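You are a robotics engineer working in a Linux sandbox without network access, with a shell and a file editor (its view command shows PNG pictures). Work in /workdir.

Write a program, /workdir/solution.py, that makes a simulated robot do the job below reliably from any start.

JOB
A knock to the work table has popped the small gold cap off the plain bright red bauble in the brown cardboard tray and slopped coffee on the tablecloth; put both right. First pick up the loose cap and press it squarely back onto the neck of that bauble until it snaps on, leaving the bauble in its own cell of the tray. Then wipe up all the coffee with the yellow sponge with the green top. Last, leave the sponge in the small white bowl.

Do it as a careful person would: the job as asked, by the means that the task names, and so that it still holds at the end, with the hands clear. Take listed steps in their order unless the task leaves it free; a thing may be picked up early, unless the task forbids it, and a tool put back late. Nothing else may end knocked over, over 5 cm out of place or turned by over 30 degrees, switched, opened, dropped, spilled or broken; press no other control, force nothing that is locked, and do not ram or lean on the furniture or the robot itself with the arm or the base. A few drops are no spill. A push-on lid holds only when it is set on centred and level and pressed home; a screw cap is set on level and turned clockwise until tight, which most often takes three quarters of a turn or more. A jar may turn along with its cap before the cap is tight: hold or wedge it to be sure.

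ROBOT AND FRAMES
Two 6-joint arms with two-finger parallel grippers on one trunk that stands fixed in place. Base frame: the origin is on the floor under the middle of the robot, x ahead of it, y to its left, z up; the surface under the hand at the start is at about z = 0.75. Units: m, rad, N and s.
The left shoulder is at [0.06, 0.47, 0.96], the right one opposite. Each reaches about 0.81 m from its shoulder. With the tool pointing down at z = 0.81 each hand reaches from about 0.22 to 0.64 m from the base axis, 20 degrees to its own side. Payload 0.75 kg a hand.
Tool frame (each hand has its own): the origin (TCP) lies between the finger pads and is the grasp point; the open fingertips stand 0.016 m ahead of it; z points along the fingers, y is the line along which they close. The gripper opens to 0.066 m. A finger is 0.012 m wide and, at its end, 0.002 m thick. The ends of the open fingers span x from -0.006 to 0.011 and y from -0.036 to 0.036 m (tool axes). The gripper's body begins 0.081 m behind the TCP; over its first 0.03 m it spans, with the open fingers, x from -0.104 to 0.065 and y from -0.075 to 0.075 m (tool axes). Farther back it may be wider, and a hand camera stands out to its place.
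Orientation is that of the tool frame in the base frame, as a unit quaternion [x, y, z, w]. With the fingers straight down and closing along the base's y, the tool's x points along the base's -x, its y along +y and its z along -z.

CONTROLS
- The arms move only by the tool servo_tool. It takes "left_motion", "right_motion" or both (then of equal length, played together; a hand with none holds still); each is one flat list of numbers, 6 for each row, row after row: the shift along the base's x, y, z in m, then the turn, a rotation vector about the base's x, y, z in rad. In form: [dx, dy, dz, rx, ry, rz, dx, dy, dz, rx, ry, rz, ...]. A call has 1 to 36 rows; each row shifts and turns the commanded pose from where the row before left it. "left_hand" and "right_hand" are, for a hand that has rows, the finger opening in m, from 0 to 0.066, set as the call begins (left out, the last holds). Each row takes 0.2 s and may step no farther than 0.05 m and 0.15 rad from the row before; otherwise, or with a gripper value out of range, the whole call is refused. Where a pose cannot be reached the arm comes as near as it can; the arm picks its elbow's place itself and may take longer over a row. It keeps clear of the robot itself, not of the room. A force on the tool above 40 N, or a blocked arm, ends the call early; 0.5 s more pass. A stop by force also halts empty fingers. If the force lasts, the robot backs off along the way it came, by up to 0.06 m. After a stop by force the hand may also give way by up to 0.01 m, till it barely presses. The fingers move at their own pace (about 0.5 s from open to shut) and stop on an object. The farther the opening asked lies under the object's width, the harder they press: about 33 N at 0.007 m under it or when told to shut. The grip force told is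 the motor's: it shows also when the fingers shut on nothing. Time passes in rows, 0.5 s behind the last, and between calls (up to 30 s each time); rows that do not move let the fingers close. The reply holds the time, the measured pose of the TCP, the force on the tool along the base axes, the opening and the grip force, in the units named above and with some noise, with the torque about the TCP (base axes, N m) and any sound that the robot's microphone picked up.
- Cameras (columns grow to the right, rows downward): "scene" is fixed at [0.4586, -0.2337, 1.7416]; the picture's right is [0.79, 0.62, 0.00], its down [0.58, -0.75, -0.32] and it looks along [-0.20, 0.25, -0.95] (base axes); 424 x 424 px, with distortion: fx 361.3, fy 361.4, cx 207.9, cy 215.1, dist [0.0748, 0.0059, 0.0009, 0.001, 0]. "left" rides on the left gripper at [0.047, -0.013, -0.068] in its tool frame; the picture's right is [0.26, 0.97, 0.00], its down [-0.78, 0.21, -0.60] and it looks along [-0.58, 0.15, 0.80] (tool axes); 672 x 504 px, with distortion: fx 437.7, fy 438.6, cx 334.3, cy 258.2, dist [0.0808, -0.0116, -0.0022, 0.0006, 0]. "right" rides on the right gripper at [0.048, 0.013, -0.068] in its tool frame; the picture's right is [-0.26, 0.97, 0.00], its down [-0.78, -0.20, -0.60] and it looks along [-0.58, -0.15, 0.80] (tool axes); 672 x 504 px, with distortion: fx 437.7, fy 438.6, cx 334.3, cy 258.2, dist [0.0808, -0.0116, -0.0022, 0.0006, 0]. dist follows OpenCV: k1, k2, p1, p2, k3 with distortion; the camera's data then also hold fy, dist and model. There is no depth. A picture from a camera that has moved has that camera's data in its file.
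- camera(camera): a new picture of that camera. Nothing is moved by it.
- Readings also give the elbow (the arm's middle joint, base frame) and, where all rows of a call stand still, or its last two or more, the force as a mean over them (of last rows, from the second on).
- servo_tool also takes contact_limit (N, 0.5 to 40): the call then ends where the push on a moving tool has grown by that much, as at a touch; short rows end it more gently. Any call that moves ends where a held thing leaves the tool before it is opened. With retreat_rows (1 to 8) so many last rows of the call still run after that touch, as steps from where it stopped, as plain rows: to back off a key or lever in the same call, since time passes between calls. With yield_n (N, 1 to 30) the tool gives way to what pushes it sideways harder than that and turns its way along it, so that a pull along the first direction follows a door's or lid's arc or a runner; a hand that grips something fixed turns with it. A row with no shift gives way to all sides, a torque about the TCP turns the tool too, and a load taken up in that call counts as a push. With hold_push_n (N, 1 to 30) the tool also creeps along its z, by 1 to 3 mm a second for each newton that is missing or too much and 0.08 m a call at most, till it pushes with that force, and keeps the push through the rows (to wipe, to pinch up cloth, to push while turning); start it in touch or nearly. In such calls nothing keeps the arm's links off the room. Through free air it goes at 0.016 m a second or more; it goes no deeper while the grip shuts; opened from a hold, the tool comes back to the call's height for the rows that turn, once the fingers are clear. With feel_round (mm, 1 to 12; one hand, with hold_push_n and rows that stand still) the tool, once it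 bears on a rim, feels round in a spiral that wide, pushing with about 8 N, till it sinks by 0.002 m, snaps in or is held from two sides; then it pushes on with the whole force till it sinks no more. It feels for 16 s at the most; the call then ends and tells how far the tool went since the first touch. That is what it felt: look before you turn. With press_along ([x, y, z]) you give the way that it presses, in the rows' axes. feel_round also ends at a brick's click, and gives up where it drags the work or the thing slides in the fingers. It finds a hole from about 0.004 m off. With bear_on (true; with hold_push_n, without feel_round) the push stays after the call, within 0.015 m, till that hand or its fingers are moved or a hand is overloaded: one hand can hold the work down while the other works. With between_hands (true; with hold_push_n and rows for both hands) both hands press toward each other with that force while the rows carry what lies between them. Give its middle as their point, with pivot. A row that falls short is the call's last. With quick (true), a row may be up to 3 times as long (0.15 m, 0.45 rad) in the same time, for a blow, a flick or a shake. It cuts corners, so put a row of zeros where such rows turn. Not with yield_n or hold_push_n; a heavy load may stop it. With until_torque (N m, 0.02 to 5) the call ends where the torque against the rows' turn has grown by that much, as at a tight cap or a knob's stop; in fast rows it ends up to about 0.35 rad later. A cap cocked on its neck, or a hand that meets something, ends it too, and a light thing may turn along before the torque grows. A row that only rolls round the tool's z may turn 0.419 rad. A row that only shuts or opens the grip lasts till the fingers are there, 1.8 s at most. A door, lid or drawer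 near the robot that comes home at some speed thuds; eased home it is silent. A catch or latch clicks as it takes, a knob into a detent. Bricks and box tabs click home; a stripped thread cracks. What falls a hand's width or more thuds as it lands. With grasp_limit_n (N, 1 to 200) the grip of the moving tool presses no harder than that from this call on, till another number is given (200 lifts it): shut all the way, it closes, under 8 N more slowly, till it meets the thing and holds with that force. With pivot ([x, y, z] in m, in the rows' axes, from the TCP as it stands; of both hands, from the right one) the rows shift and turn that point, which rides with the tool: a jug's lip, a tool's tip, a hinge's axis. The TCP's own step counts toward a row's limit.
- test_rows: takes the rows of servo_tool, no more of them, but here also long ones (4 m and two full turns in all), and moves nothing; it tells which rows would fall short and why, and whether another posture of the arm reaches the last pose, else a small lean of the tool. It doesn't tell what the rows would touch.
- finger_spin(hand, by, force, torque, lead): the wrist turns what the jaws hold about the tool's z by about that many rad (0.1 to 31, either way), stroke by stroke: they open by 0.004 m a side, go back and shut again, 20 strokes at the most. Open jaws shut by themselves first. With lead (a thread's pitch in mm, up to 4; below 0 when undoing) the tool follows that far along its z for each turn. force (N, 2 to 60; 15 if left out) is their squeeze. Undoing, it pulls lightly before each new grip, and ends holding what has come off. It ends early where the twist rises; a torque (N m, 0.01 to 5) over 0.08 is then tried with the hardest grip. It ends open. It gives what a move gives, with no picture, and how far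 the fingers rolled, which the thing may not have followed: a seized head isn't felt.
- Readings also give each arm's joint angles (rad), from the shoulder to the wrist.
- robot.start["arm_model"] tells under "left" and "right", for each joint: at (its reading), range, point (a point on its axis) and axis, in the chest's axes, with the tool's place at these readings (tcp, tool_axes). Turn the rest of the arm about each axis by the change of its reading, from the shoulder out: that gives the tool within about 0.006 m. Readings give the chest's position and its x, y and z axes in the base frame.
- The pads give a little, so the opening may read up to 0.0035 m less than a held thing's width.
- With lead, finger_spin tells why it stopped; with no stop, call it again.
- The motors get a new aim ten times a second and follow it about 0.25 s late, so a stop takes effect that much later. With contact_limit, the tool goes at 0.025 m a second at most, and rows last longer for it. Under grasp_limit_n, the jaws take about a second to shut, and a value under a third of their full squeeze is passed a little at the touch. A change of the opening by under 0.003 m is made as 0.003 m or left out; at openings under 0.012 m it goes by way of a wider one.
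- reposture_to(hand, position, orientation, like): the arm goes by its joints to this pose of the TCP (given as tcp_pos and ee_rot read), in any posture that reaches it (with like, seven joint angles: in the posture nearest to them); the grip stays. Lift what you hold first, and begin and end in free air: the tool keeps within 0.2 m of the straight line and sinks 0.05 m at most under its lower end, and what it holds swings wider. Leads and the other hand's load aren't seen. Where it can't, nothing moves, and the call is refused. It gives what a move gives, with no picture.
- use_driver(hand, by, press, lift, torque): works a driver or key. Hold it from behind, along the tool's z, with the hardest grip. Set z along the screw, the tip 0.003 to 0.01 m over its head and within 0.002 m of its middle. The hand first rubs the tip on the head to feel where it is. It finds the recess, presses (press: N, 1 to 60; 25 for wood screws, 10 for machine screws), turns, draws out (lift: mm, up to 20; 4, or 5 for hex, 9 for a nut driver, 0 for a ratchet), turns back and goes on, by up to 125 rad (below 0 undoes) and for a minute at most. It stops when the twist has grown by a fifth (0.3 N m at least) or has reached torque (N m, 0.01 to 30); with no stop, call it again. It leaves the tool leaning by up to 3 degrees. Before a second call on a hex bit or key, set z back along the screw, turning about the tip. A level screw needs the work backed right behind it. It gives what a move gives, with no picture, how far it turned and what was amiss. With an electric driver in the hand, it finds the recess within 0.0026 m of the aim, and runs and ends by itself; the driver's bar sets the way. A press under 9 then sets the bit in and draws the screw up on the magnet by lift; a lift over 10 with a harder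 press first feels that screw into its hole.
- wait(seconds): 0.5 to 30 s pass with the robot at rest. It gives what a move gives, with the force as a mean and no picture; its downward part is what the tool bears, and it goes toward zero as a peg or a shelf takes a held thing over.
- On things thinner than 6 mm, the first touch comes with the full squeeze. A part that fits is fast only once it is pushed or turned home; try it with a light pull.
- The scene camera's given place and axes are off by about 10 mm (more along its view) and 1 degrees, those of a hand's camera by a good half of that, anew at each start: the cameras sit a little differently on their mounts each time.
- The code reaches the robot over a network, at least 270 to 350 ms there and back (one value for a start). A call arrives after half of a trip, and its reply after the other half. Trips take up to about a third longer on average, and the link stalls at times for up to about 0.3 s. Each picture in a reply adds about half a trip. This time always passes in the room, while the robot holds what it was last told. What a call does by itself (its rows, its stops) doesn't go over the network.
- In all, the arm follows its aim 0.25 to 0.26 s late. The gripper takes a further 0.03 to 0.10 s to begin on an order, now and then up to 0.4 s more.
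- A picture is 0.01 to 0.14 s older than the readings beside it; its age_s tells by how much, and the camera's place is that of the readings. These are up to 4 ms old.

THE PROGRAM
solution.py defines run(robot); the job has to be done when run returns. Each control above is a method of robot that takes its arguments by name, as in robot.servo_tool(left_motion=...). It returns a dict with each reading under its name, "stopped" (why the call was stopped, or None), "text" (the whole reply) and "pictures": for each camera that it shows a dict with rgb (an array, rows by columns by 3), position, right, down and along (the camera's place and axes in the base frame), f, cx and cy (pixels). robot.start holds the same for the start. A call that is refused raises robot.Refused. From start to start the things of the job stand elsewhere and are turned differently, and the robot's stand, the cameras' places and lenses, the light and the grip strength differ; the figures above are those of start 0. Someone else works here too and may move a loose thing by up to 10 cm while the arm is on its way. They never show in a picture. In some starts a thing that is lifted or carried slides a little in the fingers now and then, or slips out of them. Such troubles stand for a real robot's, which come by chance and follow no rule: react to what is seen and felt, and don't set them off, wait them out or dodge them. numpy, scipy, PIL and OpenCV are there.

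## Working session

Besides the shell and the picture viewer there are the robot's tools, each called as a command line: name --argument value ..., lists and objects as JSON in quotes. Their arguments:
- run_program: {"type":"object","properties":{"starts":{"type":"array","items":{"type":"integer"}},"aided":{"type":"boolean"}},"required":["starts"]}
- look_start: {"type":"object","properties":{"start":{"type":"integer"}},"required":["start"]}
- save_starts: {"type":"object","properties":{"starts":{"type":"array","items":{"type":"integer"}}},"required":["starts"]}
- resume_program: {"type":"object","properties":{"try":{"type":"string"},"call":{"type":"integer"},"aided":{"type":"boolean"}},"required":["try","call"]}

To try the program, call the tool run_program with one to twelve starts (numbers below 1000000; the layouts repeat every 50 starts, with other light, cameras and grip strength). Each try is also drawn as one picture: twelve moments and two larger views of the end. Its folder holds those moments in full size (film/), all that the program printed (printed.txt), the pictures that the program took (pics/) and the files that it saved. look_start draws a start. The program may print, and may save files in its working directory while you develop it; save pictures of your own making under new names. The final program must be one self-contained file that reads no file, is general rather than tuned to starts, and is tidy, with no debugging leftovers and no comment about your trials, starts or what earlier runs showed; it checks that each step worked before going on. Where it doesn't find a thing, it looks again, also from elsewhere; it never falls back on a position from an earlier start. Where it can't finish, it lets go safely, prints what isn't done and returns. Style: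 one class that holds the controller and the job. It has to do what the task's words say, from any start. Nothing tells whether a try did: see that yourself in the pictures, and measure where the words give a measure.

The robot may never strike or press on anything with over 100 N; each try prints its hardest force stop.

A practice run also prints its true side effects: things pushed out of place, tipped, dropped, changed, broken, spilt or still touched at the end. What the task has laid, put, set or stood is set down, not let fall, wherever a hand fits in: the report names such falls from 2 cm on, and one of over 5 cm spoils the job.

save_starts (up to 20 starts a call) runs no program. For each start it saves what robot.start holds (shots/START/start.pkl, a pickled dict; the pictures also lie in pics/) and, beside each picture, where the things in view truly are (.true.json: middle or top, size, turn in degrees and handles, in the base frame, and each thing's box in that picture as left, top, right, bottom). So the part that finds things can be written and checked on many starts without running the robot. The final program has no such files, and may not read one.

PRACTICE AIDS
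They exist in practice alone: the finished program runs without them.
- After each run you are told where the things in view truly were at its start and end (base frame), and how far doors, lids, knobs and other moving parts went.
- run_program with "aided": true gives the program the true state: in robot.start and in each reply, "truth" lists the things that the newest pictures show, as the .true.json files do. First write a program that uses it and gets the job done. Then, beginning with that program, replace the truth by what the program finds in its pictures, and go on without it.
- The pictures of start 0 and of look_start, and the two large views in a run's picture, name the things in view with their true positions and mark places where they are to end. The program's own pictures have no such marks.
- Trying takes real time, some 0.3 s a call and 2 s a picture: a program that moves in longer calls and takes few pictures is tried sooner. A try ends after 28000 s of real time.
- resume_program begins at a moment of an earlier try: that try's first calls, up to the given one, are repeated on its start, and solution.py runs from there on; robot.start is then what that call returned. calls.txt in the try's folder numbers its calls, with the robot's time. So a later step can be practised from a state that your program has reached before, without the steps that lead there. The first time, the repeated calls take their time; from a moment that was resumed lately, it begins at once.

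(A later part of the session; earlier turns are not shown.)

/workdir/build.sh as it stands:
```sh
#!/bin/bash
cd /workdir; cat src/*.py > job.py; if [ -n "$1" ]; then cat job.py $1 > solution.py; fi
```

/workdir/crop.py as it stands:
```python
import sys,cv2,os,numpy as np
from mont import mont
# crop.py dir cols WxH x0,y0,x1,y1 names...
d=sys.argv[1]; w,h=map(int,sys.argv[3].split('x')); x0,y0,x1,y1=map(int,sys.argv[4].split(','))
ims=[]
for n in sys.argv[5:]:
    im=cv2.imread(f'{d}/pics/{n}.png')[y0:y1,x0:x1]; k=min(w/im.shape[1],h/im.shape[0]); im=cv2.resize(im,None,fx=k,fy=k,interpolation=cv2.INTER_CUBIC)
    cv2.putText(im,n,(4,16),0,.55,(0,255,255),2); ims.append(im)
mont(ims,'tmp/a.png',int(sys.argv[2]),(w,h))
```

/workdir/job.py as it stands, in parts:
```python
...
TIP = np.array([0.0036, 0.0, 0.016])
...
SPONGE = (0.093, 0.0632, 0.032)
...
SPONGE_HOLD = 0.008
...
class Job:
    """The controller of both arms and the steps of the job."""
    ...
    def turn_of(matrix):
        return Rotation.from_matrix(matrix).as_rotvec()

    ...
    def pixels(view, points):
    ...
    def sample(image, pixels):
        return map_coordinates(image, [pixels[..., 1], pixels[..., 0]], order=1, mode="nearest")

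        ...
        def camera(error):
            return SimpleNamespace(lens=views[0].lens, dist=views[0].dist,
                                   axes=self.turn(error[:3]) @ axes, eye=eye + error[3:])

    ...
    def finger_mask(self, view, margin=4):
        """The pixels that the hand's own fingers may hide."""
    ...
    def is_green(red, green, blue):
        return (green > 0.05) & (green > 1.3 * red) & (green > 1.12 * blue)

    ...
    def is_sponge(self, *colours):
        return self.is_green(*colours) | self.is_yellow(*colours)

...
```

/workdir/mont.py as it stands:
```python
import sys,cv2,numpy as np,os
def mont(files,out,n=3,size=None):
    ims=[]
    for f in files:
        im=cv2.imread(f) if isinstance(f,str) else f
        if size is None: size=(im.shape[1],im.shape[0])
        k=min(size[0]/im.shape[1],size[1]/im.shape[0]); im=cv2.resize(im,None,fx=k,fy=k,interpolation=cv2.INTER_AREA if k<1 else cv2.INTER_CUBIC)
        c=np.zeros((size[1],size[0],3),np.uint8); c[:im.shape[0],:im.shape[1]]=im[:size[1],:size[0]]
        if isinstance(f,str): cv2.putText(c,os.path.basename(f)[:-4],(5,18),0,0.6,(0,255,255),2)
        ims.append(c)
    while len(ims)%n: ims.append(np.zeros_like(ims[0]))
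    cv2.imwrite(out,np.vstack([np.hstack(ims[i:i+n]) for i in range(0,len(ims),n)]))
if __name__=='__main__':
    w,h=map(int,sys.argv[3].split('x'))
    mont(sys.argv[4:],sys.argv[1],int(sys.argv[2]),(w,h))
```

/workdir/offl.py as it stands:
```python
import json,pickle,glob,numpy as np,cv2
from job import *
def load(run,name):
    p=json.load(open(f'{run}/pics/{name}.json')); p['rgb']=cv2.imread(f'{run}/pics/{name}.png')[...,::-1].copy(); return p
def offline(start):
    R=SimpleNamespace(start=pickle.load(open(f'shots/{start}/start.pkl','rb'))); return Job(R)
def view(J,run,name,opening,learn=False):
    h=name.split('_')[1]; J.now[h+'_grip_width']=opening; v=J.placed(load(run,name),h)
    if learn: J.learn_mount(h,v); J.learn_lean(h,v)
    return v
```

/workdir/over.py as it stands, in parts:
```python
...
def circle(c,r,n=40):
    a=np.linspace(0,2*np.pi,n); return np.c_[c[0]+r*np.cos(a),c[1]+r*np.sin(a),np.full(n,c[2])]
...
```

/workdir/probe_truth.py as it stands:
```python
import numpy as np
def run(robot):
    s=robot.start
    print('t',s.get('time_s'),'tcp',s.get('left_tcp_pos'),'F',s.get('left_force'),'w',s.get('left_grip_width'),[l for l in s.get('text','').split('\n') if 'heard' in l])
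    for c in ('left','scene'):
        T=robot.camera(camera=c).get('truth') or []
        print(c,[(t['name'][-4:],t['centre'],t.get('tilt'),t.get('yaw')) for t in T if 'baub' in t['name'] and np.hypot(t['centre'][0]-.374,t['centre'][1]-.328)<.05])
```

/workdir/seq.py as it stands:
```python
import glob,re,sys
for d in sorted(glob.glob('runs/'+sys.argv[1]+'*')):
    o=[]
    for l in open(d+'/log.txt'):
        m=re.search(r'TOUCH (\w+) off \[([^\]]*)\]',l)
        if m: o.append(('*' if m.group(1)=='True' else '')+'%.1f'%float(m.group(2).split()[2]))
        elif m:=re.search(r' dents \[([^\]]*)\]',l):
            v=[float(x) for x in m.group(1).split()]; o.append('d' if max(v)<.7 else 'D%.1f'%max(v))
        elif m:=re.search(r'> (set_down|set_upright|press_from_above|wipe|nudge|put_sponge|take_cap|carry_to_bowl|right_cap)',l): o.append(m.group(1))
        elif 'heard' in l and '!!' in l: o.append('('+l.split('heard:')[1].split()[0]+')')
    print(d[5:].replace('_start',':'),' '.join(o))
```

View /workdir/tmp/a.png

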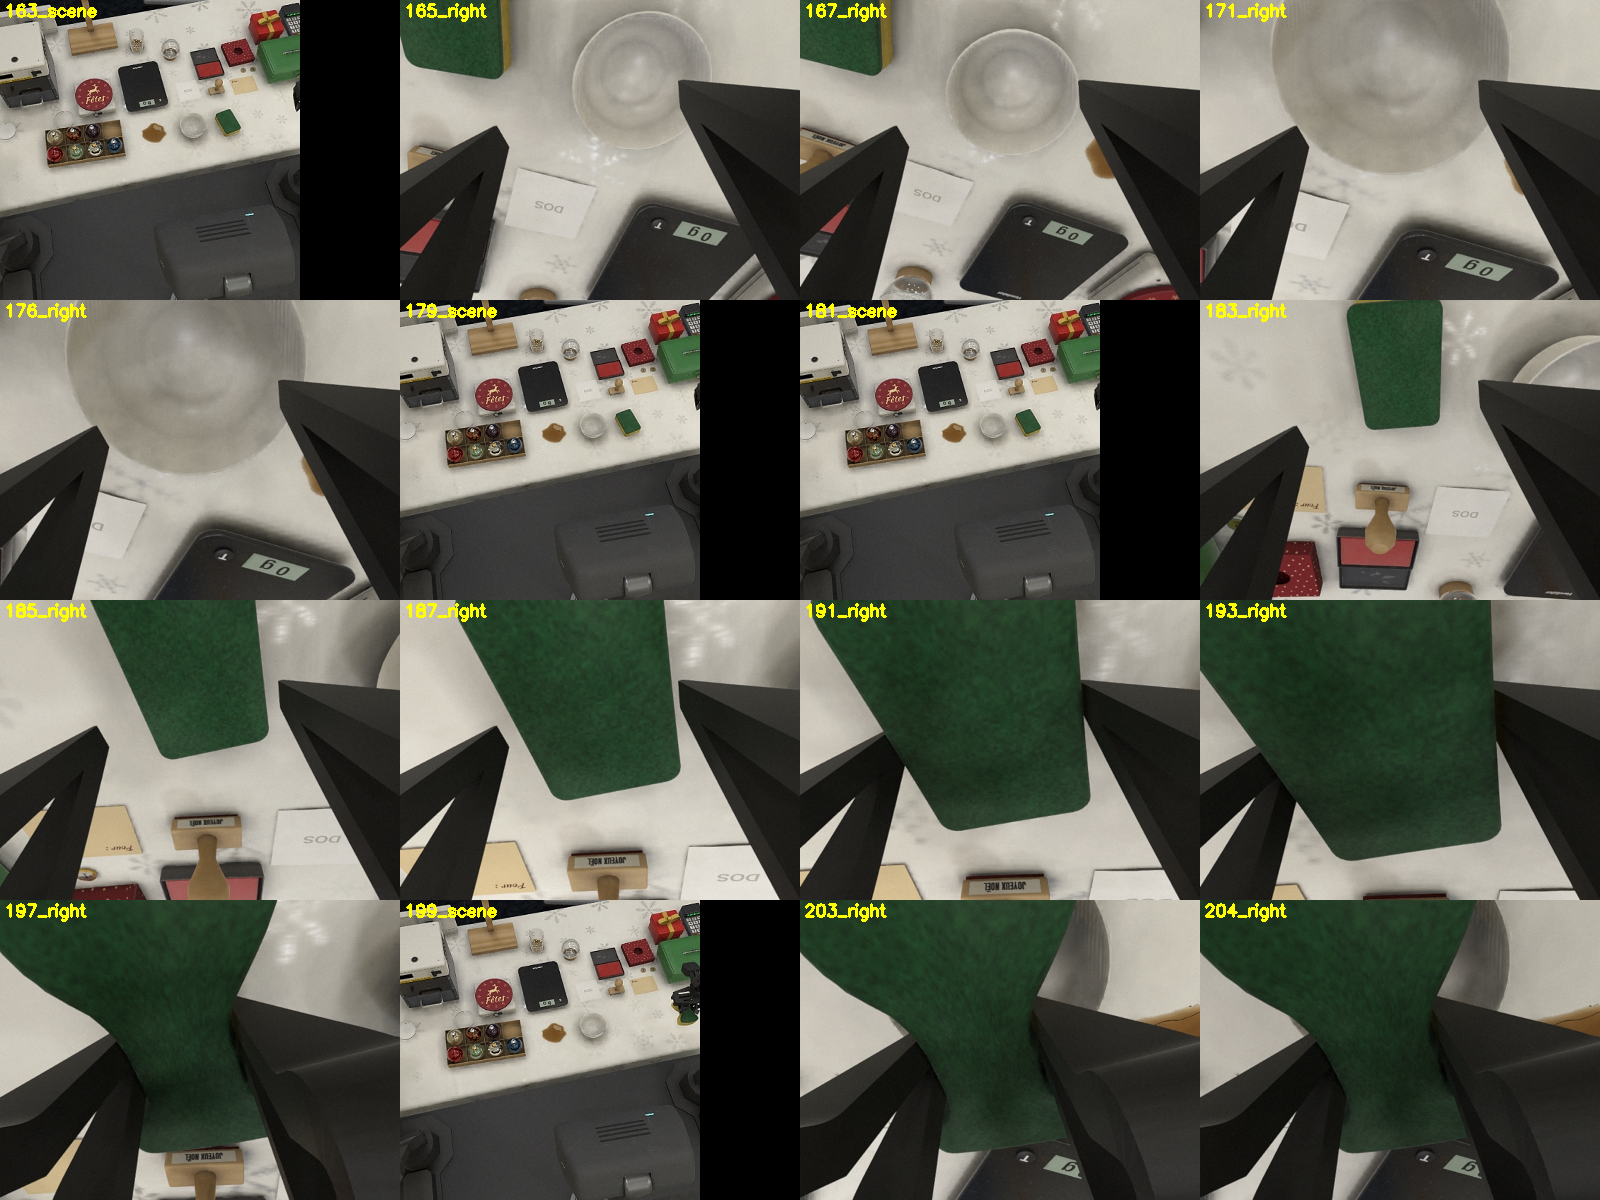

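```bash
cd /workdir; cat > solution.py <<'E'
import numpy as np
def run(robot):
    s=robot.start
    print(s.get('text'))
    robot.camera(camera='scene'); robot.camera(camera='left')
E
python3 - <<'E'
import json,numpy as np
for n in '131 136 141 144 146 148 150 153 155 157'.split():
    p=json.load(open(f'/workdir/runs/099_start397/pics/{n}_left.json')); print(n,np.round(p['position'],3),np.round(p['along'],2))
E
python3 crop.py runs/099_start397 4 400x300 0,0,672,504 141_left 144_left 146_left 148_left 150_left 153_left 155_left 157_left
```

```text
131 [0.358 0.324 0.946] [ 0.54  0.12 -0.83]
136 [ 0.278 -0.035  0.975] [ 0.56  0.14 -0.82]
141 [ 0.276 -0.033  0.987] [ 0.59  0.11 -0.8 ]
144 [0.212 0.439 1.071] [ 0.51  0.13 -0.85]
146 [0.204 0.285 1.052] [ 0.57  0.13 -0.81]
148 [0.324 0.282 1.05 ] [ 0.57  0.21 -0.8 ]
150 [0.323 0.14  1.051] [ 0.59  0.11 -0.8 ]
153 [0.203 0.139 1.056] [ 0.57  0.11 -0.81]
155 [ 0.2   -0.012  1.047] [ 0.63  0.12 -0.77]
157 [ 0.319 -0.007  1.054] [ 0.58  0.15 -0.8 ]
```

resume_program --try "099_start397" --call 129

```text
start 397: the program ran to its end; ended at 281 s after 2 calls; force stops 1, the hardest at 40 N; side effects: plain bauble tipped; plain bauble/cap tipped; plain bauble/cap on the floor; plain bauble was pushed out of place; sponge was laid on the spill, not wiped over it; picture: runs/104_start397/film.png
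truly, at the start (base frame, m): plain bauble middle [0.374, 0.328, 0.786], turned -90.0 degrees; sponge middle [0.384, -0.337, 0.766]; weighing bowl middle [0.393, -0.198, 0.774], turned 140.0 degrees; bauble cap middle [0.374, 0.184, 0.823], turned -90.0 degrees; bauble cap middle [0.374, 0.112, 0.823], turned -90.0 degrees; bauble cap middle [0.374, 0.256, 0.823], turned -90.0 degrees; bauble cap middle [0.446, 0.184, 0.823], turned -90.0 degrees; plain bauble middle [0.374, 0.184, 0.786], turned -90.0 degrees; plain bauble middle [0.374, 0.112, 0.786], turned -90.0 degrees; bauble cap middle [0.446, 0.256, 0.823], turned -90.0 degrees; plain bauble middle [0.374, 0.256, 0.786], turned -90.0 degrees; plain bauble middle [0.446, 0.184, 0.786], turned -90.0 degrees; bauble cap middle [0.29, 0.07, 0.759], turned -90.0 degrees; plain bauble middle [0.446, 0.256, 0.786], turned -90.0 degrees; bauble tray middle [0.41, 0.22, 0.764], turned -90.0 degrees; bauble cap middle [0.446, 0.328, 0.823], turned -90.0 degrees
truly, at the end (base frame, m): sponge middle [0.384, -0.337, 0.766]; weighing bowl middle [0.393, -0.198, 0.774], turned 140.0 degrees; bauble cap middle [0.378, 0.112, 0.823], turned -93.0 degrees; plain bauble middle [0.378, 0.112, 0.786], turned -93.0 degrees; bauble cap middle [0.381, 0.184, 0.823], turned -93.0 degrees; plain bauble middle [0.381, 0.184, 0.786], turned -93.0 degrees; plain bauble middle [0.453, 0.181, 0.786], turned -93.0 degrees; bauble cap middle [0.455, 0.253, 0.823], turned -93.0 degrees; turntable switch middle [0.529, 0.157, 0.767], slid to 0.0 (shut 0.0, open 0.014); bauble tray middle [0.42, 0.218, 0.764], turned -93.0 degrees; plain bauble middle [0.384, 0.256, 0.786], turned -93.0 degrees; plain bauble middle [0.456, 0.253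, 0.786], turned -93.0 degrees; turntable plate middle [0.61, 0.15, 0.792], turned to 0.0 degrees (shut 0.0, open 360.0); kitchen scale middle [0.625, -0.05, 0.759], turned -90.0 degrees; display turntable middle [0.61, 0.15, 0.768], turned -90.0 degrees; bauble cap middle [0.458, 0.325, 0.823], turned -93.0 degrees
truly, parts that move: turntable switch slides from 0 (shut) to 14 (open) mm: 0 at the start, 0 to 0 on the way, 0 at the end; engraver switch slides from 0 (shut) to 14 (open) mm: 0 at the start, 0 to 0 on the way, 0 at the end; cash box key turns from 0 (shut) to 90 (open) degrees: 0 at the start, 0 to 0 on the way, 0 at the end; kitchen scale tare button slides from 0 (shut) to 2 (open) mm: -0 at the start, -0 to -0 on the way, -0 at the end; start key slides from 0 (shut) to 2 (open) mm: -0 at the start, -0 to -0 on the way, -0 at the end; turntable plate turns from 0 (shut) to 360 (open) degrees: 0 at the start, 0 to 0 on the way, 0 at the end
time_s: 279.6
left_tcp_pos: [0.3673, 0.0113, 0.9802]
left_ee_rot: [0.002, 1.0, 0.003, -0.003]
left_force: [-18.4, 28.9, -10.6]
left_ft_torque: [-0.28, -0.19, -0.02]
left_grip_width: 0.0655
left_grip_force: 0.2
left_joint angles: [0.979, 0.817, 0.0, 0.559, 0.003, 1.773, 0.976]
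left_elbow: [0.205, 0.255, 1.1218]
right_tcp_pos: [0.2529, -0.4999, 1.0513]
right_ee_rot: [0.0, 1.0, 0.007, 0.0]
right_force: [0.7, 0.3, 0.4]
right_ft_torque: [-0.02, 0.03, -0.01]
right_grip_width: 0.0659
right_grip_force: 0.2
right_joint angles: [-0.166, -0.543, 0.0, 2.101, 0.014, 1.587, -0.168]
right_elbow: [-0.0431, -0.4531, 1.2481]
left joints allow a turn about the tool's z of: [4.014, -1.92]
chest position: [-0.0002, -0.0001, 0.9599]
chest axes: [[1.0, 0.0, 0.0], [0.0, 1.0, 0.0], [0.0, 0.0, 1.0]]
stops so far: 1, the hardest at 40 N
stopped in row 3 (left hand): the force on the tool passed its limit at 40 N (the readings are from after the stop); the commanded pose is now the measured one
```

resume_program --try "099_start397" --call 130

```text
start 397: the program ran to its end; ended at 282 s after 2 calls; force stops 1, the hardest at 40 N; side effects: plain bauble tipped; plain bauble/cap tipped; plain bauble/cap on the floor; plain bauble was pushed out of place; sponge was laid on the spill, not wiped over it; picture: runs/105_start397/film.png
truly, at the start (base frame, m): plain bauble middle [0.374, 0.328, 0.786], turned -90.0 degrees; sponge middle [0.384, -0.337, 0.766]; weighing bowl middle [0.393, -0.198, 0.774], turned 140.0 degrees; bauble cap middle [0.374, 0.184, 0.823], turned -90.0 degrees; bauble cap middle [0.374, 0.112, 0.823], turned -90.0 degrees; bauble cap middle [0.374, 0.256, 0.823], turned -90.0 degrees; bauble cap middle [0.446, 0.184, 0.823], turned -90.0 degrees; plain bauble middle [0.374, 0.184, 0.786], turned -90.0 degrees; plain bauble middle [0.374, 0.112, 0.786], turned -90.0 degrees; bauble cap middle [0.446, 0.256, 0.823], turned -90.0 degrees; plain bauble middle [0.374, 0.256, 0.786], turned -90.0 degrees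; plain bauble middle [0.446, 0.184, 0.786], turned -90.0 degrees; bauble cap middle [0.29, 0.07, 0.759], turned -90.0 degrees; plain bauble middle [0.446, 0.256, 0.786], turned -90.0 degrees; bauble tray middle [0.41, 0.22, 0.764], turned -90.0 degrees; bauble cap middle [0.446, 0.328, 0.823], turned -90.0 degrees
truly, at the end (base frame, m): sponge middle [0.384, -0.337, 0.766]; weighing bowl middle [0.393, -0.198, 0.774], turned 140.0 degrees; bauble cap middle [0.378, 0.112, 0.823], turned -93.0 degrees; plain bauble middle [0.378, 0.112, 0.786], turned -93.0 degrees; bauble cap middle [0.381, 0.184, 0.823], turned -93.0 degrees; plain bauble middle [0.381, 0.184, 0.786], turned -93.0 degrees; plain bauble middle [0.453, 0.181, 0.786], turned -93.0 degrees; bauble cap middle [0.455, 0.253, 0.823], turned -93.0 degrees; turntable switch middle [0.529, 0.157, 0.767], slid to 0.0 (shut 0.0, open 0.014); bauble tray middle [0.42, 0.218, 0.764], turned -93.0 degrees; plain bauble middle [0.384, 0.256, 0.786], turned -93.0 degrees; plain bauble middle [0.456, 0.253, 0.786], turned -93.0 degrees; turntable plate middle [0.61, 0.15, 0.792], turned to 0.0 degrees (shut 0.0, open 360.0); kitchen scale middle [0.625, -0.05, 0.759], turned -90.0 degrees; display turntable middle [0.61, 0.15, 0.768], turned -90.0 degrees; bauble cap middle [0.458, 0.325, 0.823], turned -93.0 degrees
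truly, parts that move: turntable switch slides from 0 (shut) to 14 (open) mm: 0 at the start, 0 to 0 on the way, 0 at the end; turntable plate turns from 0 (shut) to 360 (open) degrees: 0 at the start, 0 to 0 on the way, 0 at the end
time_s: 281.1
left_tcp_pos: [0.3674, 0.0107, 0.9801]
left_ee_rot: [0.002, 1.0, 0.003, -0.003]
left_force: [-8.4, 14.0, -3.2]
left_mean force: [-10.79, 16.97, -4.15]
left_ft_torque: [0.05, -0.02, -0.01]
left_grip_width: 0.0655
left_grip_force: 0.1
left_joint angles: [0.981, 0.822, 0.0, 0.552, 0.003, 1.777, 0.976]
left_elbow: [0.2049, 0.2538, 1.1209]
right_tcp_pos: [0.253, -0.4996, 1.0512]
right_ee_rot: [0.0, 1.0, 0.007, 0.0]
right_force: [-0.4, 0.6, -0.2]
right_mean force: [-0.31, -0.18, -0.18]
right_ft_torque: [0.01, 0.02, -0.03]
right_grip_width: 0.0659
right_grip_force: 0.1
right_joint angles: [-0.166, -0.543, 0.0, 2.103, 0.014, 1.587, -0.168]
right_elbow: [-0.0431, -0.4529, 1.248]
right joints allow a turn about the tool's z of: [3.142, -2.793]
chest position: [-0.0002, -0.0001, 0.9599]
chest axes: [[1.0, 0.0, 0.0], [0.0, 1.0, 0.0], [0.0, 0.0, 1.0]]
stops so far: 1, the hardest at 40 N
```

```bash
cd /workdir; N=$(ls runs/099_start404/pics | grep _left.png | sed 's/.png//' | tr '\n' ' '); echo $N; python3 crop.py runs/099_start404 10 168x168 180,0,480,300 $N
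```

```text
000_left 007_left 013_left 017_left 019_left 022_left 026_left 028_left 036_left 043_left 046_left 061_left 063_left
```

View /workdir/tmp/a.png

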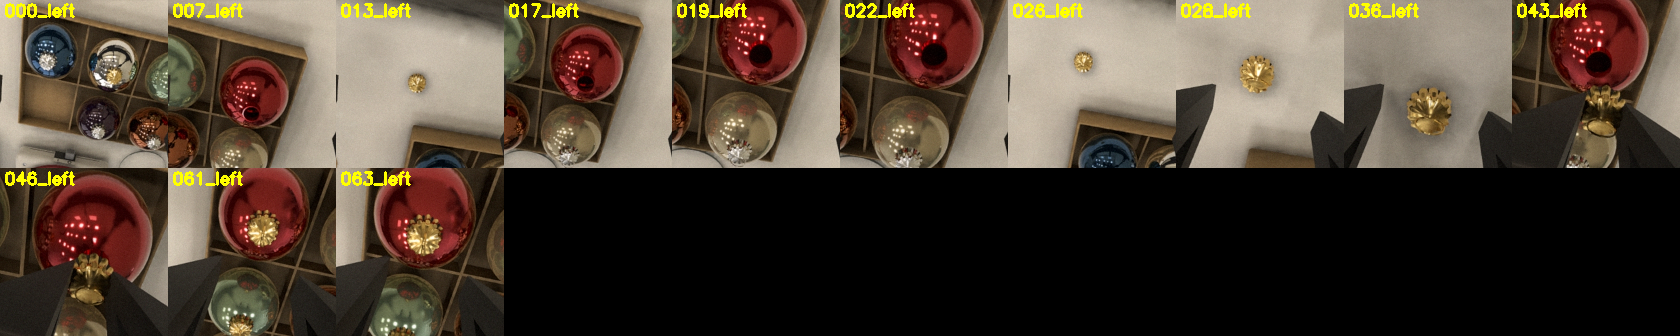

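```bash
cd /workdir; N=$(ls runs/099_start404/pics | grep -E '_(right|scene).png' | sed 's/.png//' | tr '\n' ' '); echo $N | wc -w; python3 crop.py runs/099_start404 12 160x120 0,0,672,504 $N
```

```text
115
```

View /workdir/tmp/a.png

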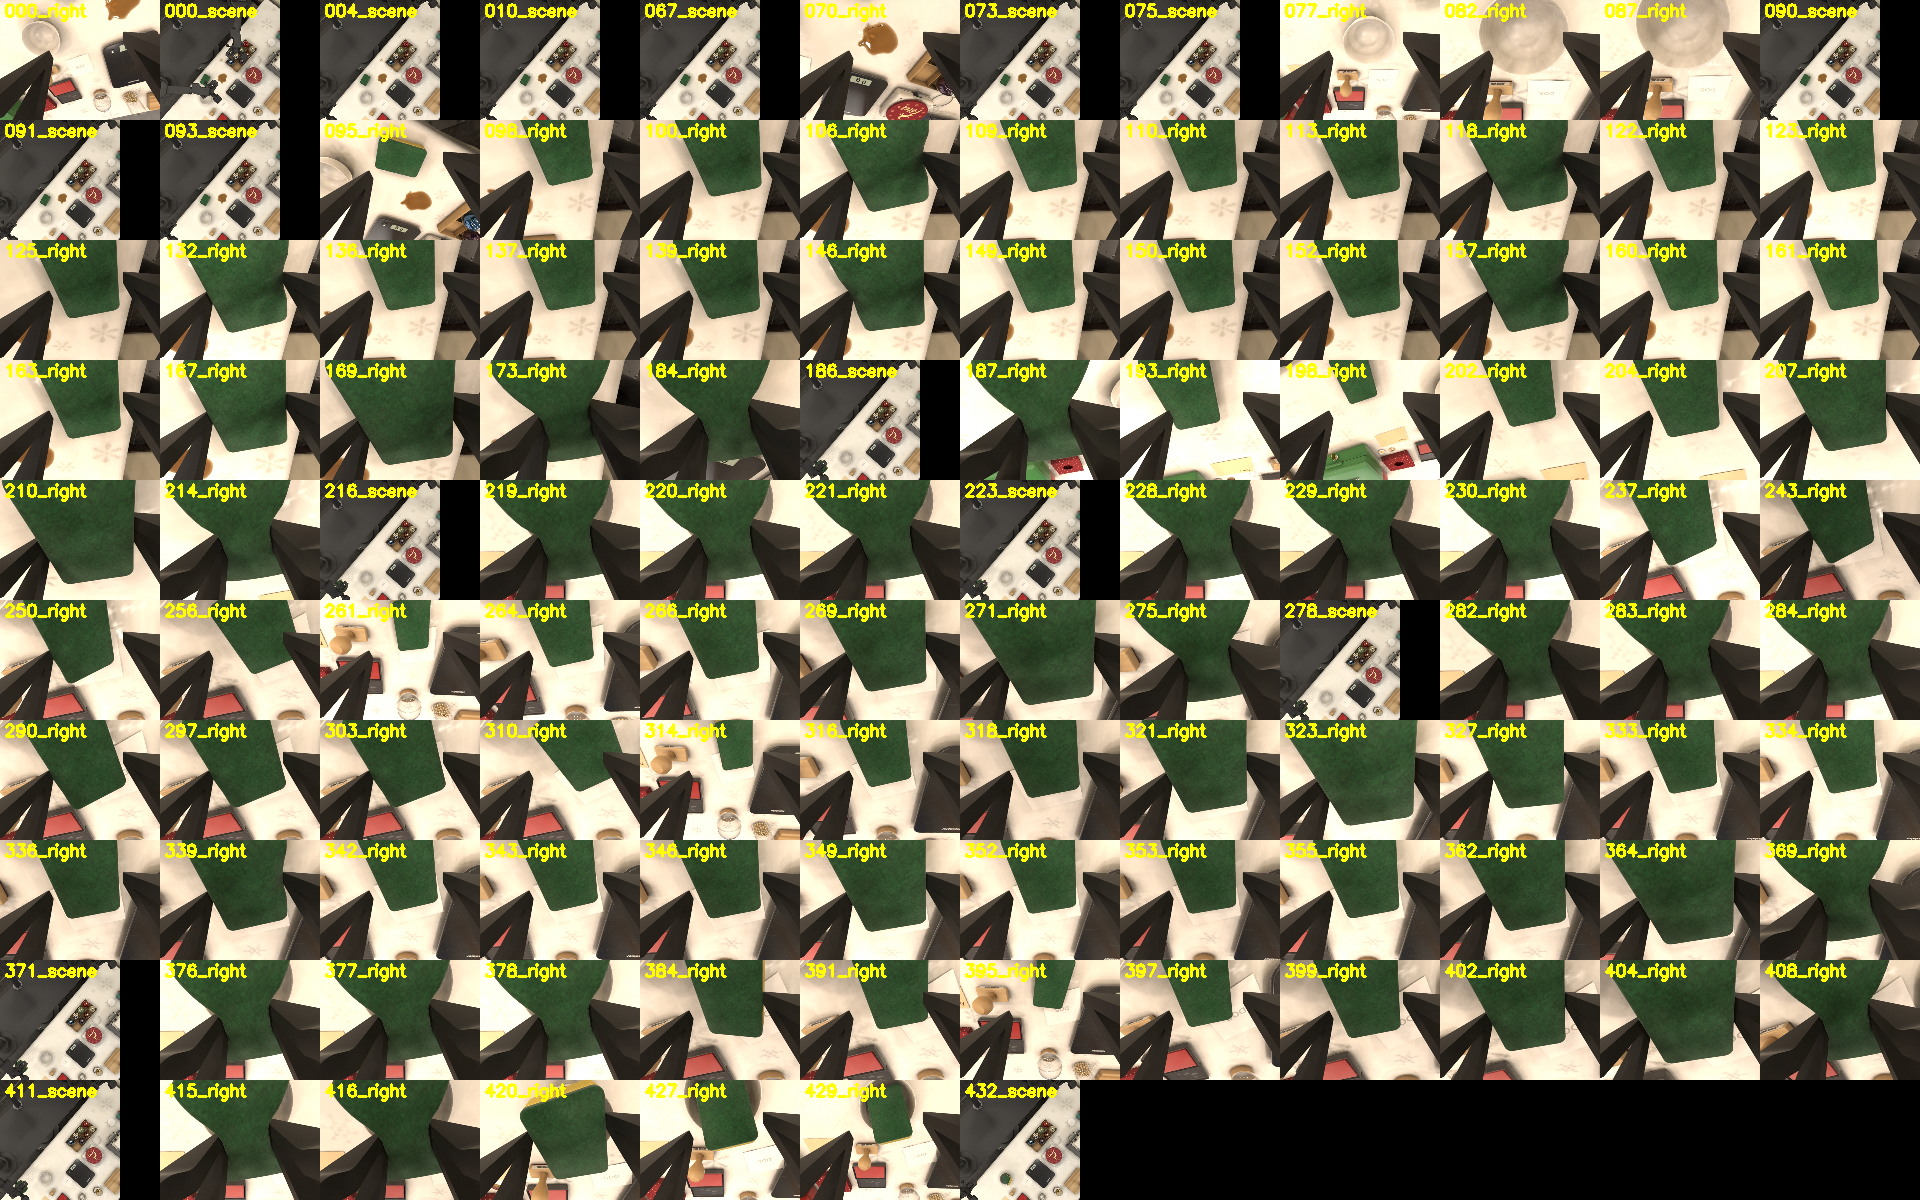

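```bash
cd /workdir; ./build.sh; cat > t_has.py <<'E'
import glob,sys
from offl import *
from mont import mont
run='runs/099_start404'
R=SimpleNamespace(start=pickle.load(open('shots/4/start.pkl','rb')))
for h in ('left','right'): R.start['pictures'][h]=load(run,'000_'+h)
import json
J=Job(R)
# the start pose of the try may differ from the saved one: use the mount given in the task
ims=[]
for n in '070 077 082'.split(): view(J,run,n+'_right',.066,True)
print(J.turn_of(J.arms['right'].mount[0]@J.arms['right'].given_mount[0].T), J.arms['right'].mount[1]-J.arms['right'].given_mount[1])
for n in '173 184 187 214 220 221 229 275 283 369 377 408 416'.split():
    v=view(J,run,n+'_right',.032)
    colours, hidden = J.colours(v, 2), J.finger_mask(v)
    def share(mask, xs, ys):
        points = [(TIP[0] + x, y, TIP[2] + SPONGE_HOLD - SPONGE[2]) for x in xs for y in ys]
        px=J.pixels(v, v.tcp + np.array(points) @ v.tool.T)
        for p in px: cv2.circle(im,tuple(int(a) for a in p),1,(0,0,255),-1)
        return J.sample(mask * 1.0, px).mean()
    im=v.rgb[...,::-1].copy()
    top, between = J.is_green(*colours), np.linspace(-0.02, 0.02, 21)
    im[J.is_sponge(*colours) & ~top & ~hidden]=(255,0,255)
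    ends = [share(top, end * np.array([0.012, 0.02, 0.028]), (-0.01, 0, 0.01)) for end in (-1, 1)]
    sides = share(J.is_sponge(*colours) & ~top & ~hidden, between, between)
    print(n,np.round(ends,2),round(sides,3)); cv2.putText(im,n,(4,24),0,.9,(0,255,255),2); ims.append(im)
mont(ims[:12],'tmp/a.png',4,(448,336))
E
python3 t_has.py
```

```text
[0. 0. 0.] [0. 0. 0.]
173 [0. 0.] 0.0
184 [0. 0.] 0.0
187 [0. 0.] 0.0
214 [0. 0.] 0.0
220 [0. 0.] 0.0
221 [0. 0.] 0.0
229 [0. 0.] 0.0
275 [0. 0.] 0.0
283 [0. 0.] 0.0
369 [0. 0.] 0.0
377 [0. 0.] 0.0
408 [0. 0.] 0.0
416 [0. 0.] 0.0
```

View /workdir/tmp/a.png

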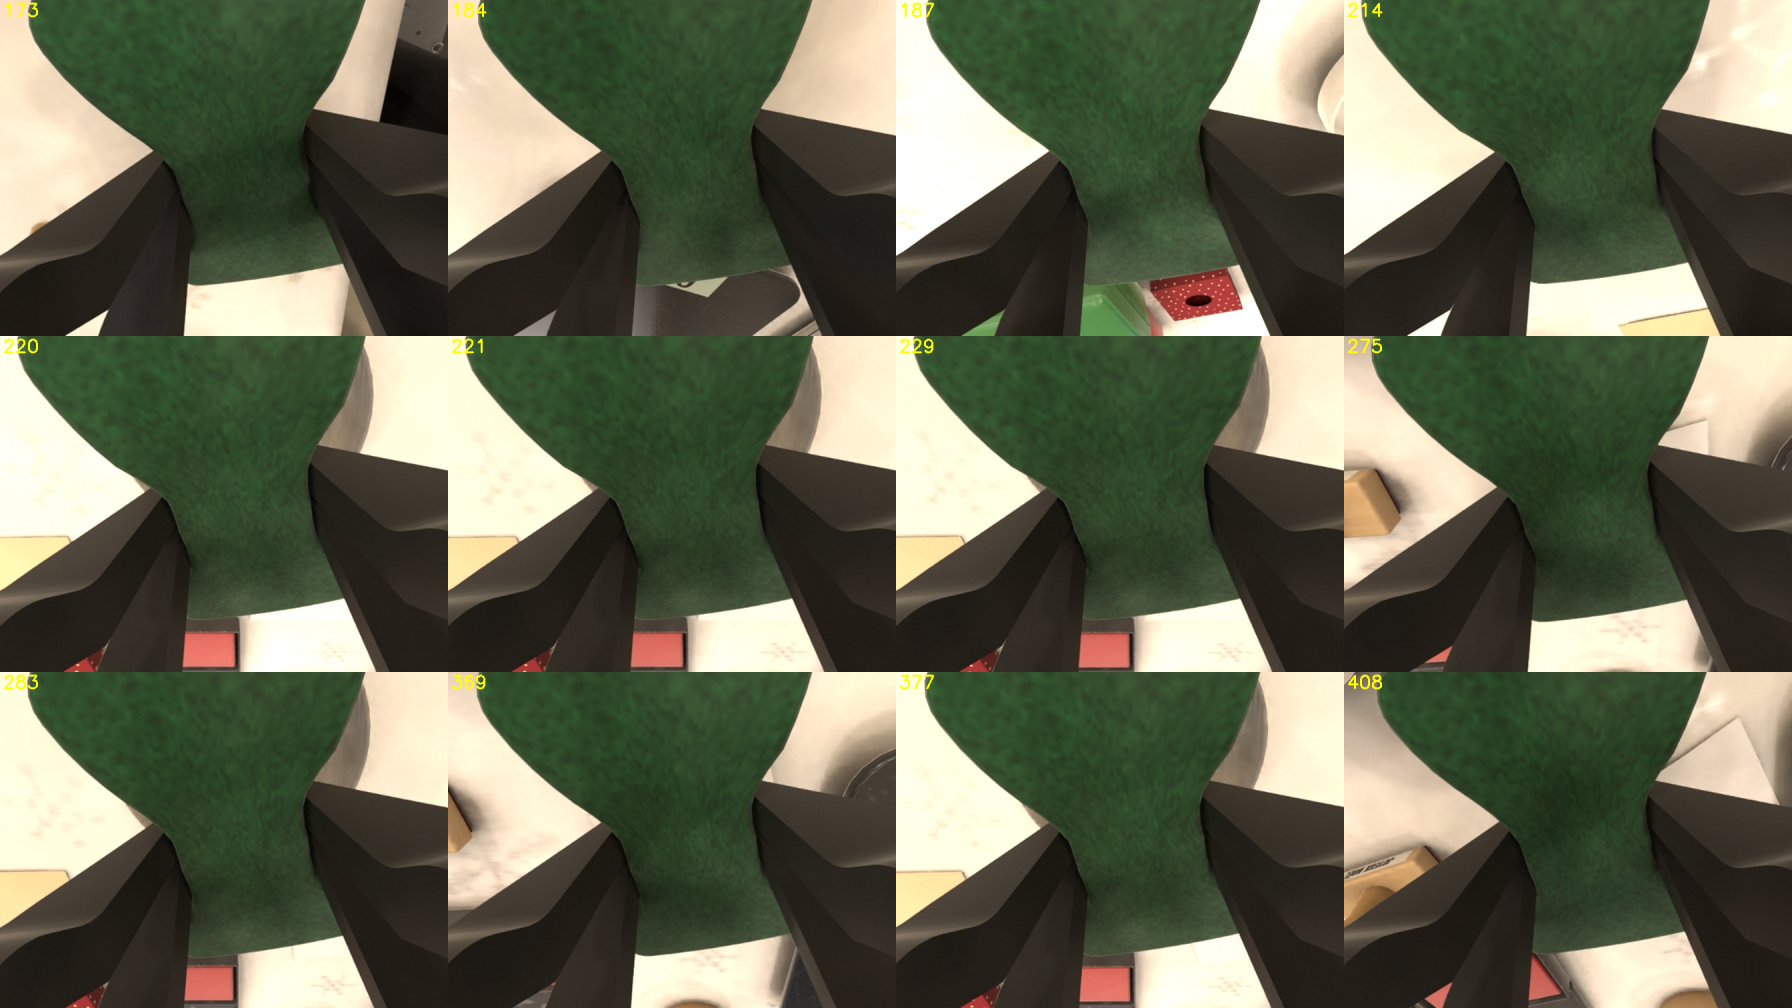

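save_starts --starts '[397,404]'

```text
shots/397: start.pkl, pics/000_scene.true.json, pics/000_right.true.json, pics/000_left.true.json
shots/404: start.pkl, pics/000_scene.true.json, pics/000_right.true.json, pics/000_left.true.json
```

```bash
cd /workdir; sed -i "s#shots/4/start.pkl#shots/404/start.pkl#" t_has.py; python3 t_has.py; grep -n "def colours" -A16 src/*.py
```

```text
[ 0.00707171 -0.00586491  0.00737586] [ 0.00266437 -0.00513329 -0.00046675]
173 [1. 1.] 0.0
184 [1. 1.] 0.0
187 [0.65 1.  ] 0.0
214 [0.75 1.  ] 0.0
220 [0.61 1.  ] 0.0
221 [0.71 1.  ] 0.0
229 [0.6 1. ] 0.0
275 [1. 1.] 0.0
283 [0.64 1.  ] 0.0
369 [0.89 1.  ] 0.0
377 [0.56 1.  ] 0.0
408 [1. 1.] 0.0
416 [1. 1.] 0.0
src/30_close.py:4:    def colours(view, blur=0.7):
src/30_close.py-5-        """Red, green and blue with the white cloth as 1, 1, 1."""
src/30_close.py-6-        rgb = gaussian_filter(view.rgb.astype(np.float32), (blur, blur, 0))
src/30_close.py-7-        pale = rgb[::4, ::4].reshape(-1, 3)
src/30_close.py-8-        pale = pale[pale.min(1) > 0.7 * pale.max(1)]
src/30_close.py-9-        grey = pale.mean(1)
src/30_close.py-10-        pale = pale[grey >= np.percentile(grey, 70)]
src/30_close.py-11-        return np.moveaxis(rgb / np.maximum(np.median(pale, axis=0), 1), 2, 0)
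src/30_close.py-12-
src/30_close.py-13-    def ball_outline(self, view, centre, count=96):
src/30_close.py-14-        way = centre - view.eye
src/30_close.py-15-        sine = BALL_RADIUS / np.linalg.norm(way)
src/30_close.py-16-        return self.pixels(view, self.ring(centre - way * sine ** 2, way, BALL_RADIUS * np.sqrt(1 - sine ** 2), count))
src/30_close.py-17-
src/30_close.py-18-    def find_ball(self, view, guess, leeway, hidden):
src/30_close.py-19-        """The middle of the red bauble: roughly from its red, then from its pale outline."""
src/30_close.py-20-        red, green, blue = self.colours(view, 0.8)
```

```bash
cd /workdir; cat > t_has2.py <<'E'
import glob,sys
from offl import *
J=offline(404)
np.set_printoptions(precision=2,suppress=True,linewidth=200)
rows=[]
for d in sorted(glob.glob('runs/0[89][09]_start*')):
    if d[5:8] not in ('089','090','099'): continue
    out=[]
    for f in sorted(glob.glob(d+'/pics/*_right.png')):
        rgb=cv2.imread(f)[...,::-1]; v=SimpleNamespace(rgb=rgb)
        r,g,b=J.colours(v,2); top=J.is_green(r,g,b)
        if not (top[20:60,150:480].mean()>.9 and top[230:300,330:420].mean()>.8 and (rgb[330:360,180:230].mean()<70) and not top[280:300,150:200].any() and rgb[250:300,500:540].mean()<70 and top[250:300,490:500].mean()<.1): continue
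        s=np.s_[345:385,335:430]
        out.append((np.percentile((g/r)[s],10),np.percentile((g/b)[s],10),np.percentile(g[s],90),top[s].mean()))
    if out: o=np.array(out); print(d[5:],len(o),'g/r',o[:,0].min().round(2),'g/b',o[:,1].min().round(2),'g',o[:,2].max().round(2),'share',o[:,3].min().round(2))
E
python3 t_has2.py
```

```text
089_start370 5 g/r 1.4 g/b 1.25 g 0.39 share 1.0
089_start371 5 g/r 1.38 g/b 1.25 g 0.4 share 1.0
089_start373 5 g/r 1.39 g/b 1.24 g 0.35 share 1.0
089_start374 5 g/r 1.38 g/b 1.23 g 0.37 share 1.0
089_start375 5 g/r 1.38 g/b 1.25 g 0.36 share 1.0
089_start376 1 g/r 1.4 g/b 1.28 g 0.29 share 1.0
089_start378 5 g/r 1.36 g/b 1.21 g 0.42 share 1.0
089_start379 5 g/r 1.4 g/b 1.26 g 0.43 share 1.0
089_start380 5 g/r 1.39 g/b 1.24 g 0.36 share 1.0
089_start381 5 g/r 1.4 g/b 1.27 g 0.35 share 1.0
090_start382 5 g/r 1.39 g/b 1.26 g 0.36 share 1.0
090_start383 5 g/r 1.43 g/b 1.26 g 0.35 share 1.0
090_start384 5 g/r 1.37 g/b 1.25 g 0.33 share 1.0
090_start387 5 g/r 1.4 g/b 1.26 g 0.32 share 1.0
090_start388 5 g/r 1.41 g/b 1.26 g 0.34 share 1.0
090_start389 5 g/r 1.37 g/b 1.24 g 0.35 share 1.0
090_start390 5 g/r 1.34 g/b 1.26 g 0.33 share 0.99
090_start391 5 g/r 1.29 g/b 1.22 g 0.37 share 0.9
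090_start393 5 g/r 1.39 g/b 1.24 g 0.34 share 1.0
099_start394 5 g/r 1.4 g/b 1.26 g 0.34 share 1.0
099_start395 5 g/r 1.37 g/b 1.22 g 0.36 share 1.0
099_start396 5 g/r 1.38 g/b 1.22 g 0.37 share 1.0
099_start397 3 g/r 1.43 g/b 1.26 g 0.33 share 1.0
099_start398 5 g/r 1.29 g/b 1.19 g 0.45 share 0.9
099_start399 5 g/r 1.43 g/b 1.28 g 0.36 share 1.0
099_start400 5 g/r 1.37 g/b 1.26 g 0.35 share 1.0
099_start401 5 g/r 0.91 g/b 0.99 g 1.07 share 0.52
099_start403 5 g/r 1.4 g/b 1.26 g 0.33 share 1.0
099_start404 21 g/r 1.21 g/b 1.26 g 0.37 share 0.3
099_start405 5 g/r 1.39 g/b 1.25 g 0.34 share 0.96
```

```bash
cd /workdir; sed -i "s/print('t',s.get('time_s'),/print('t',s.get('time_s'),s.get('left_ee_rot'),s.get('left_joint angles'),/" probe_truth.py; cp probe_truth.py solution.py; python3 seq.py 098; python3 seq.py 076; grep -h "TOUCH" runs/098_*/log.txt | cut -c1-170
```

```text
098:371 take_cap -0.5 -1.1 -0.9 -1.2 set_down take_cap -0.3 0.2 -0.6 -0.4 -0.5 -0.4 -1.7 *-4.8 press_from_above (snap)
098:372 take_cap *-2.7 (snap)
098:384 take_cap *-3.3 (snap)
098:386 take_cap -0.9 *-5.1 (snap) set_upright
098:390 take_cap *-3.0 (snap)
098:393 take_cap *-3.0 (snap)
076:320 take_cap -0.3 *-3.1 (snap) d d wipe carry_to_bowl put_sponge
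076:355 take_cap 2.6 set_down take_cap 0.8 *-2.5 (snap) D7.6 d d wipe carry_to_bowl put_sponge
076:356 take_cap *-2.8 press_from_above (snap) d d wipe carry_to_bowl put_sponge
076:363 take_cap *-3.1 (snap) d d wipe carry_to_bowl put_sponge
076:368 take_cap *-3.1 (snap) D7.4 D1.1 d d wipe carry_to_bowl put_sponge
076:369 take_cap 0.1 *-3.7 (snap) d d wipe carry_to_bowl put_sponge
t94 TOUCH False off [ 0.5 -1.3 -0.5] aim [-1.4  0.2 35. ] held [-0.3 -0.   0.8] F [-4.1  4.  12.9]
t104 TOUCH False off [ 0.9 -0.7 -1.1] aim [-1.3  0.2 35. ] held [-0.5 -0.   0.8] F [-2.2  2.3 11.3]
t122 TOUCH False off [ 0.3 -0.6 -0.9] aim [-0.1 -0.1 35. ] held [-0.5 -0.   0.8] F [ 0.8  0.2 10.8]
t135 TOUCH False off [-0.6 -0.2 -1.2] aim [-0.5  0.2 35. ] held [-0.5 -0.   0.8] F [-5.5  3.1  7.9]
t221 TOUCH False off [ 0.5 -1.  -0.3] aim [-0.2 -0.1 35. ] held [-1.6 -0.   1. ] F [-7.7  4.9 10.1]
t248 TOUCH False off [ 0.4 -0.9  0.2] aim [ 0.8 -0.1 34.9] held [-1.6 -0.   1. ] F [-3.   0.4 10.9]
t260 TOUCH False off [-0.   0.3 -0.6] aim [ 0.8 -0.6 34.9] held [-1.5  0.   1. ] F [-0.3 -0.7 10.3]
t274 TOUCH False off [-0.8  0.8 -0.4] aim [ 2.3  0.  34.9] held [-1.5  0.   1. ] F [-2.8  0.4 12.4]
t301 TOUCH False off [-0.1 -0.5 -0.5] aim [-0.2 -0.3 34.9] held [-1.5  0.   1. ] F [-5.6  4.9  9.1]
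t317 TOUCH False off [-0.3  0.5 -0.4] aim [ 1.9  0.6 34.9] held [-1.8  0.   1. ] F [-8.7  5.4 10. ]
t336 TOUCH False off [-0.8  0.4 -1.7] aim [ 0.3 -1.2 34.9] held [-1.8  0.   1. ] F [-8.2  6.  13.9]
t358 TOUCH True off [-0.7  2.1 -4.8] aim [ 1.6 -1.1 34.9] held [-2.2  0.   1. ] F [-2.9  2.7  8. ]
t100 TOUCH True off [-0.1  0.9 -2.7] aim [-1.   0.4 35. ] held [0.4 0.  1.2] F [-4.4  1.2  9.9]
t85 TOUCH True off [-0.6  0.1 -3.3] aim [-1.2  0.1 35. ] held [0. 0. 1.] F [-3.5  1.7  4.2]
t81 TOUCH False off [-0.4 -0.1 -0.9] aim [-1.3  0.3 35. ] held [-0.5  0.   1.8] F [-3.7  1.2 11.5]
t100 TOUCH True off [-1.6  0.7 -5.1] aim [-1.3 -0.  35. ] held [-0.6  0.   1.8] F [-1.  -0.4  5.4]
t100 TOUCH True off [-1.2  1.  -3. ] aim [-0.5  0.1 35. ] held [-0.2  0.   1.8] F [-4.7  3.4  6.5]
t83 TOUCH True off [-1.   0.4 -3. ] aim [-1.1  0.2 35. ] held [ 0.4 -0.   1.2] F [-6.2  2.   5. ]
```

resume_program --try "099_start397" --call 57 --aided true

```text
start 397: the program ran to its end; ended at 125 s after 2 calls; force stops 0; side effects: plain bauble/cap is still touched; sponge was laid on the spill, not wiped over it; picture: runs/107_start397/film.png
truly, at the start (base frame, m): plain bauble middle [0.374, 0.328, 0.786], turned -90.0 degrees; sponge middle [0.384, -0.337, 0.766]; weighing bowl middle [0.393, -0.198, 0.774], turned 140.0 degrees; bauble cap middle [0.374, 0.184, 0.823], turned -90.0 degrees; bauble cap middle [0.374, 0.112, 0.823], turned -90.0 degrees; bauble cap middle [0.374, 0.256, 0.823], turned -90.0 degrees; bauble cap middle [0.446, 0.184, 0.823], turned -90.0 degrees; plain bauble middle [0.374, 0.184, 0.786], turned -90.0 degrees; plain bauble middle [0.374, 0.112, 0.786], turned -90.0 degrees; bauble cap middle [0.446, 0.256, 0.823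], turned -90.0 degrees; plain bauble middle [0.374, 0.256, 0.786], turned -90.0 degrees; plain bauble middle [0.446, 0.184, 0.786], turned -90.0 degrees; bauble cap middle [0.29, 0.07, 0.759], turned -90.0 degrees; plain bauble middle [0.446, 0.256, 0.786], turned -90.0 degrees; bauble tray middle [0.41, 0.22, 0.764], turned -90.0 degrees; bauble cap middle [0.446, 0.328, 0.823], turned -90.0 degrees
truly, at the end (base frame, m): plain bauble middle [0.374, 0.328, 0.786], turned -90.0 degrees; sponge middle [0.384, -0.337, 0.766]; weighing bowl middle [0.393, -0.198, 0.774], turned 140.0 degrees; bauble cap middle [0.376, 0.327, 0.834], turned -90.0 degrees; bauble cap middle [0.446, 0.328, 0.823], turned -90.0 degrees; bauble cap middle [0.374, 0.256, 0.823], turned -90.0 degrees; plain bauble middle [0.446, 0.328, 0.786], turned -90.0 degrees; plain bauble middle [0.374, 0.256, 0.786], turned -90.0 degrees; bauble cap middle [0.446, 0.256, 0.823], turned -90.0 degrees; plain bauble middle [0.446, 0.256, 0.786], turned -90.0 degrees; bauble tray middle [0.41, 0.22, 0.764], turned -90.0 degrees; bauble cap middle [0.374, 0.184, 0.823], turned -90.0 degrees; plain bauble middle [0.374, 0.184, 0.786], turned -90.0 degrees; bauble cap middle [0.446, 0.184, 0.823], turned -90.0 degrees; plain bauble middle [0.446, 0.184, 0.786], turned -90.0 degrees; clear acrylic blank middle [0.545, 0.285, 0.751], turned -90.0 degrees
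truly, parts that move: kitchen scale tare button slides from 0 (shut) to 2 (open) mm: -0 at the start, -0 to -0 on the way, -0 at the end; engraver switch slides from 0 (shut) to 14 (open) mm: 0 at the start, 0 to 0 on the way, 0 at the end; turntable switch slides from 0 (shut) to 14 (open) mm: 0 at the start, 0 to 0 on the way, 0 at the end
t 123.8 [-0.004, 1.0, -0.002, -0.002] [0.419, 0.218, 0.0, 2.072, 0.007, 0.853, 0.421] tcp [0.378, 0.3274, 0.8424] F [4.9, -1.5, -0.2] w 0.0148 []
left [('uble', [0.374, 0.328, 0.786], 1, -90.0), (' cap', [0.376, 0.327, 0.834], 2, -90.0)]
scene [('uble', [0.374, 0.328, 0.786], 1, -90.0), (' cap', [0.376, 0.327, 0.834], 2, -90.0)]
```

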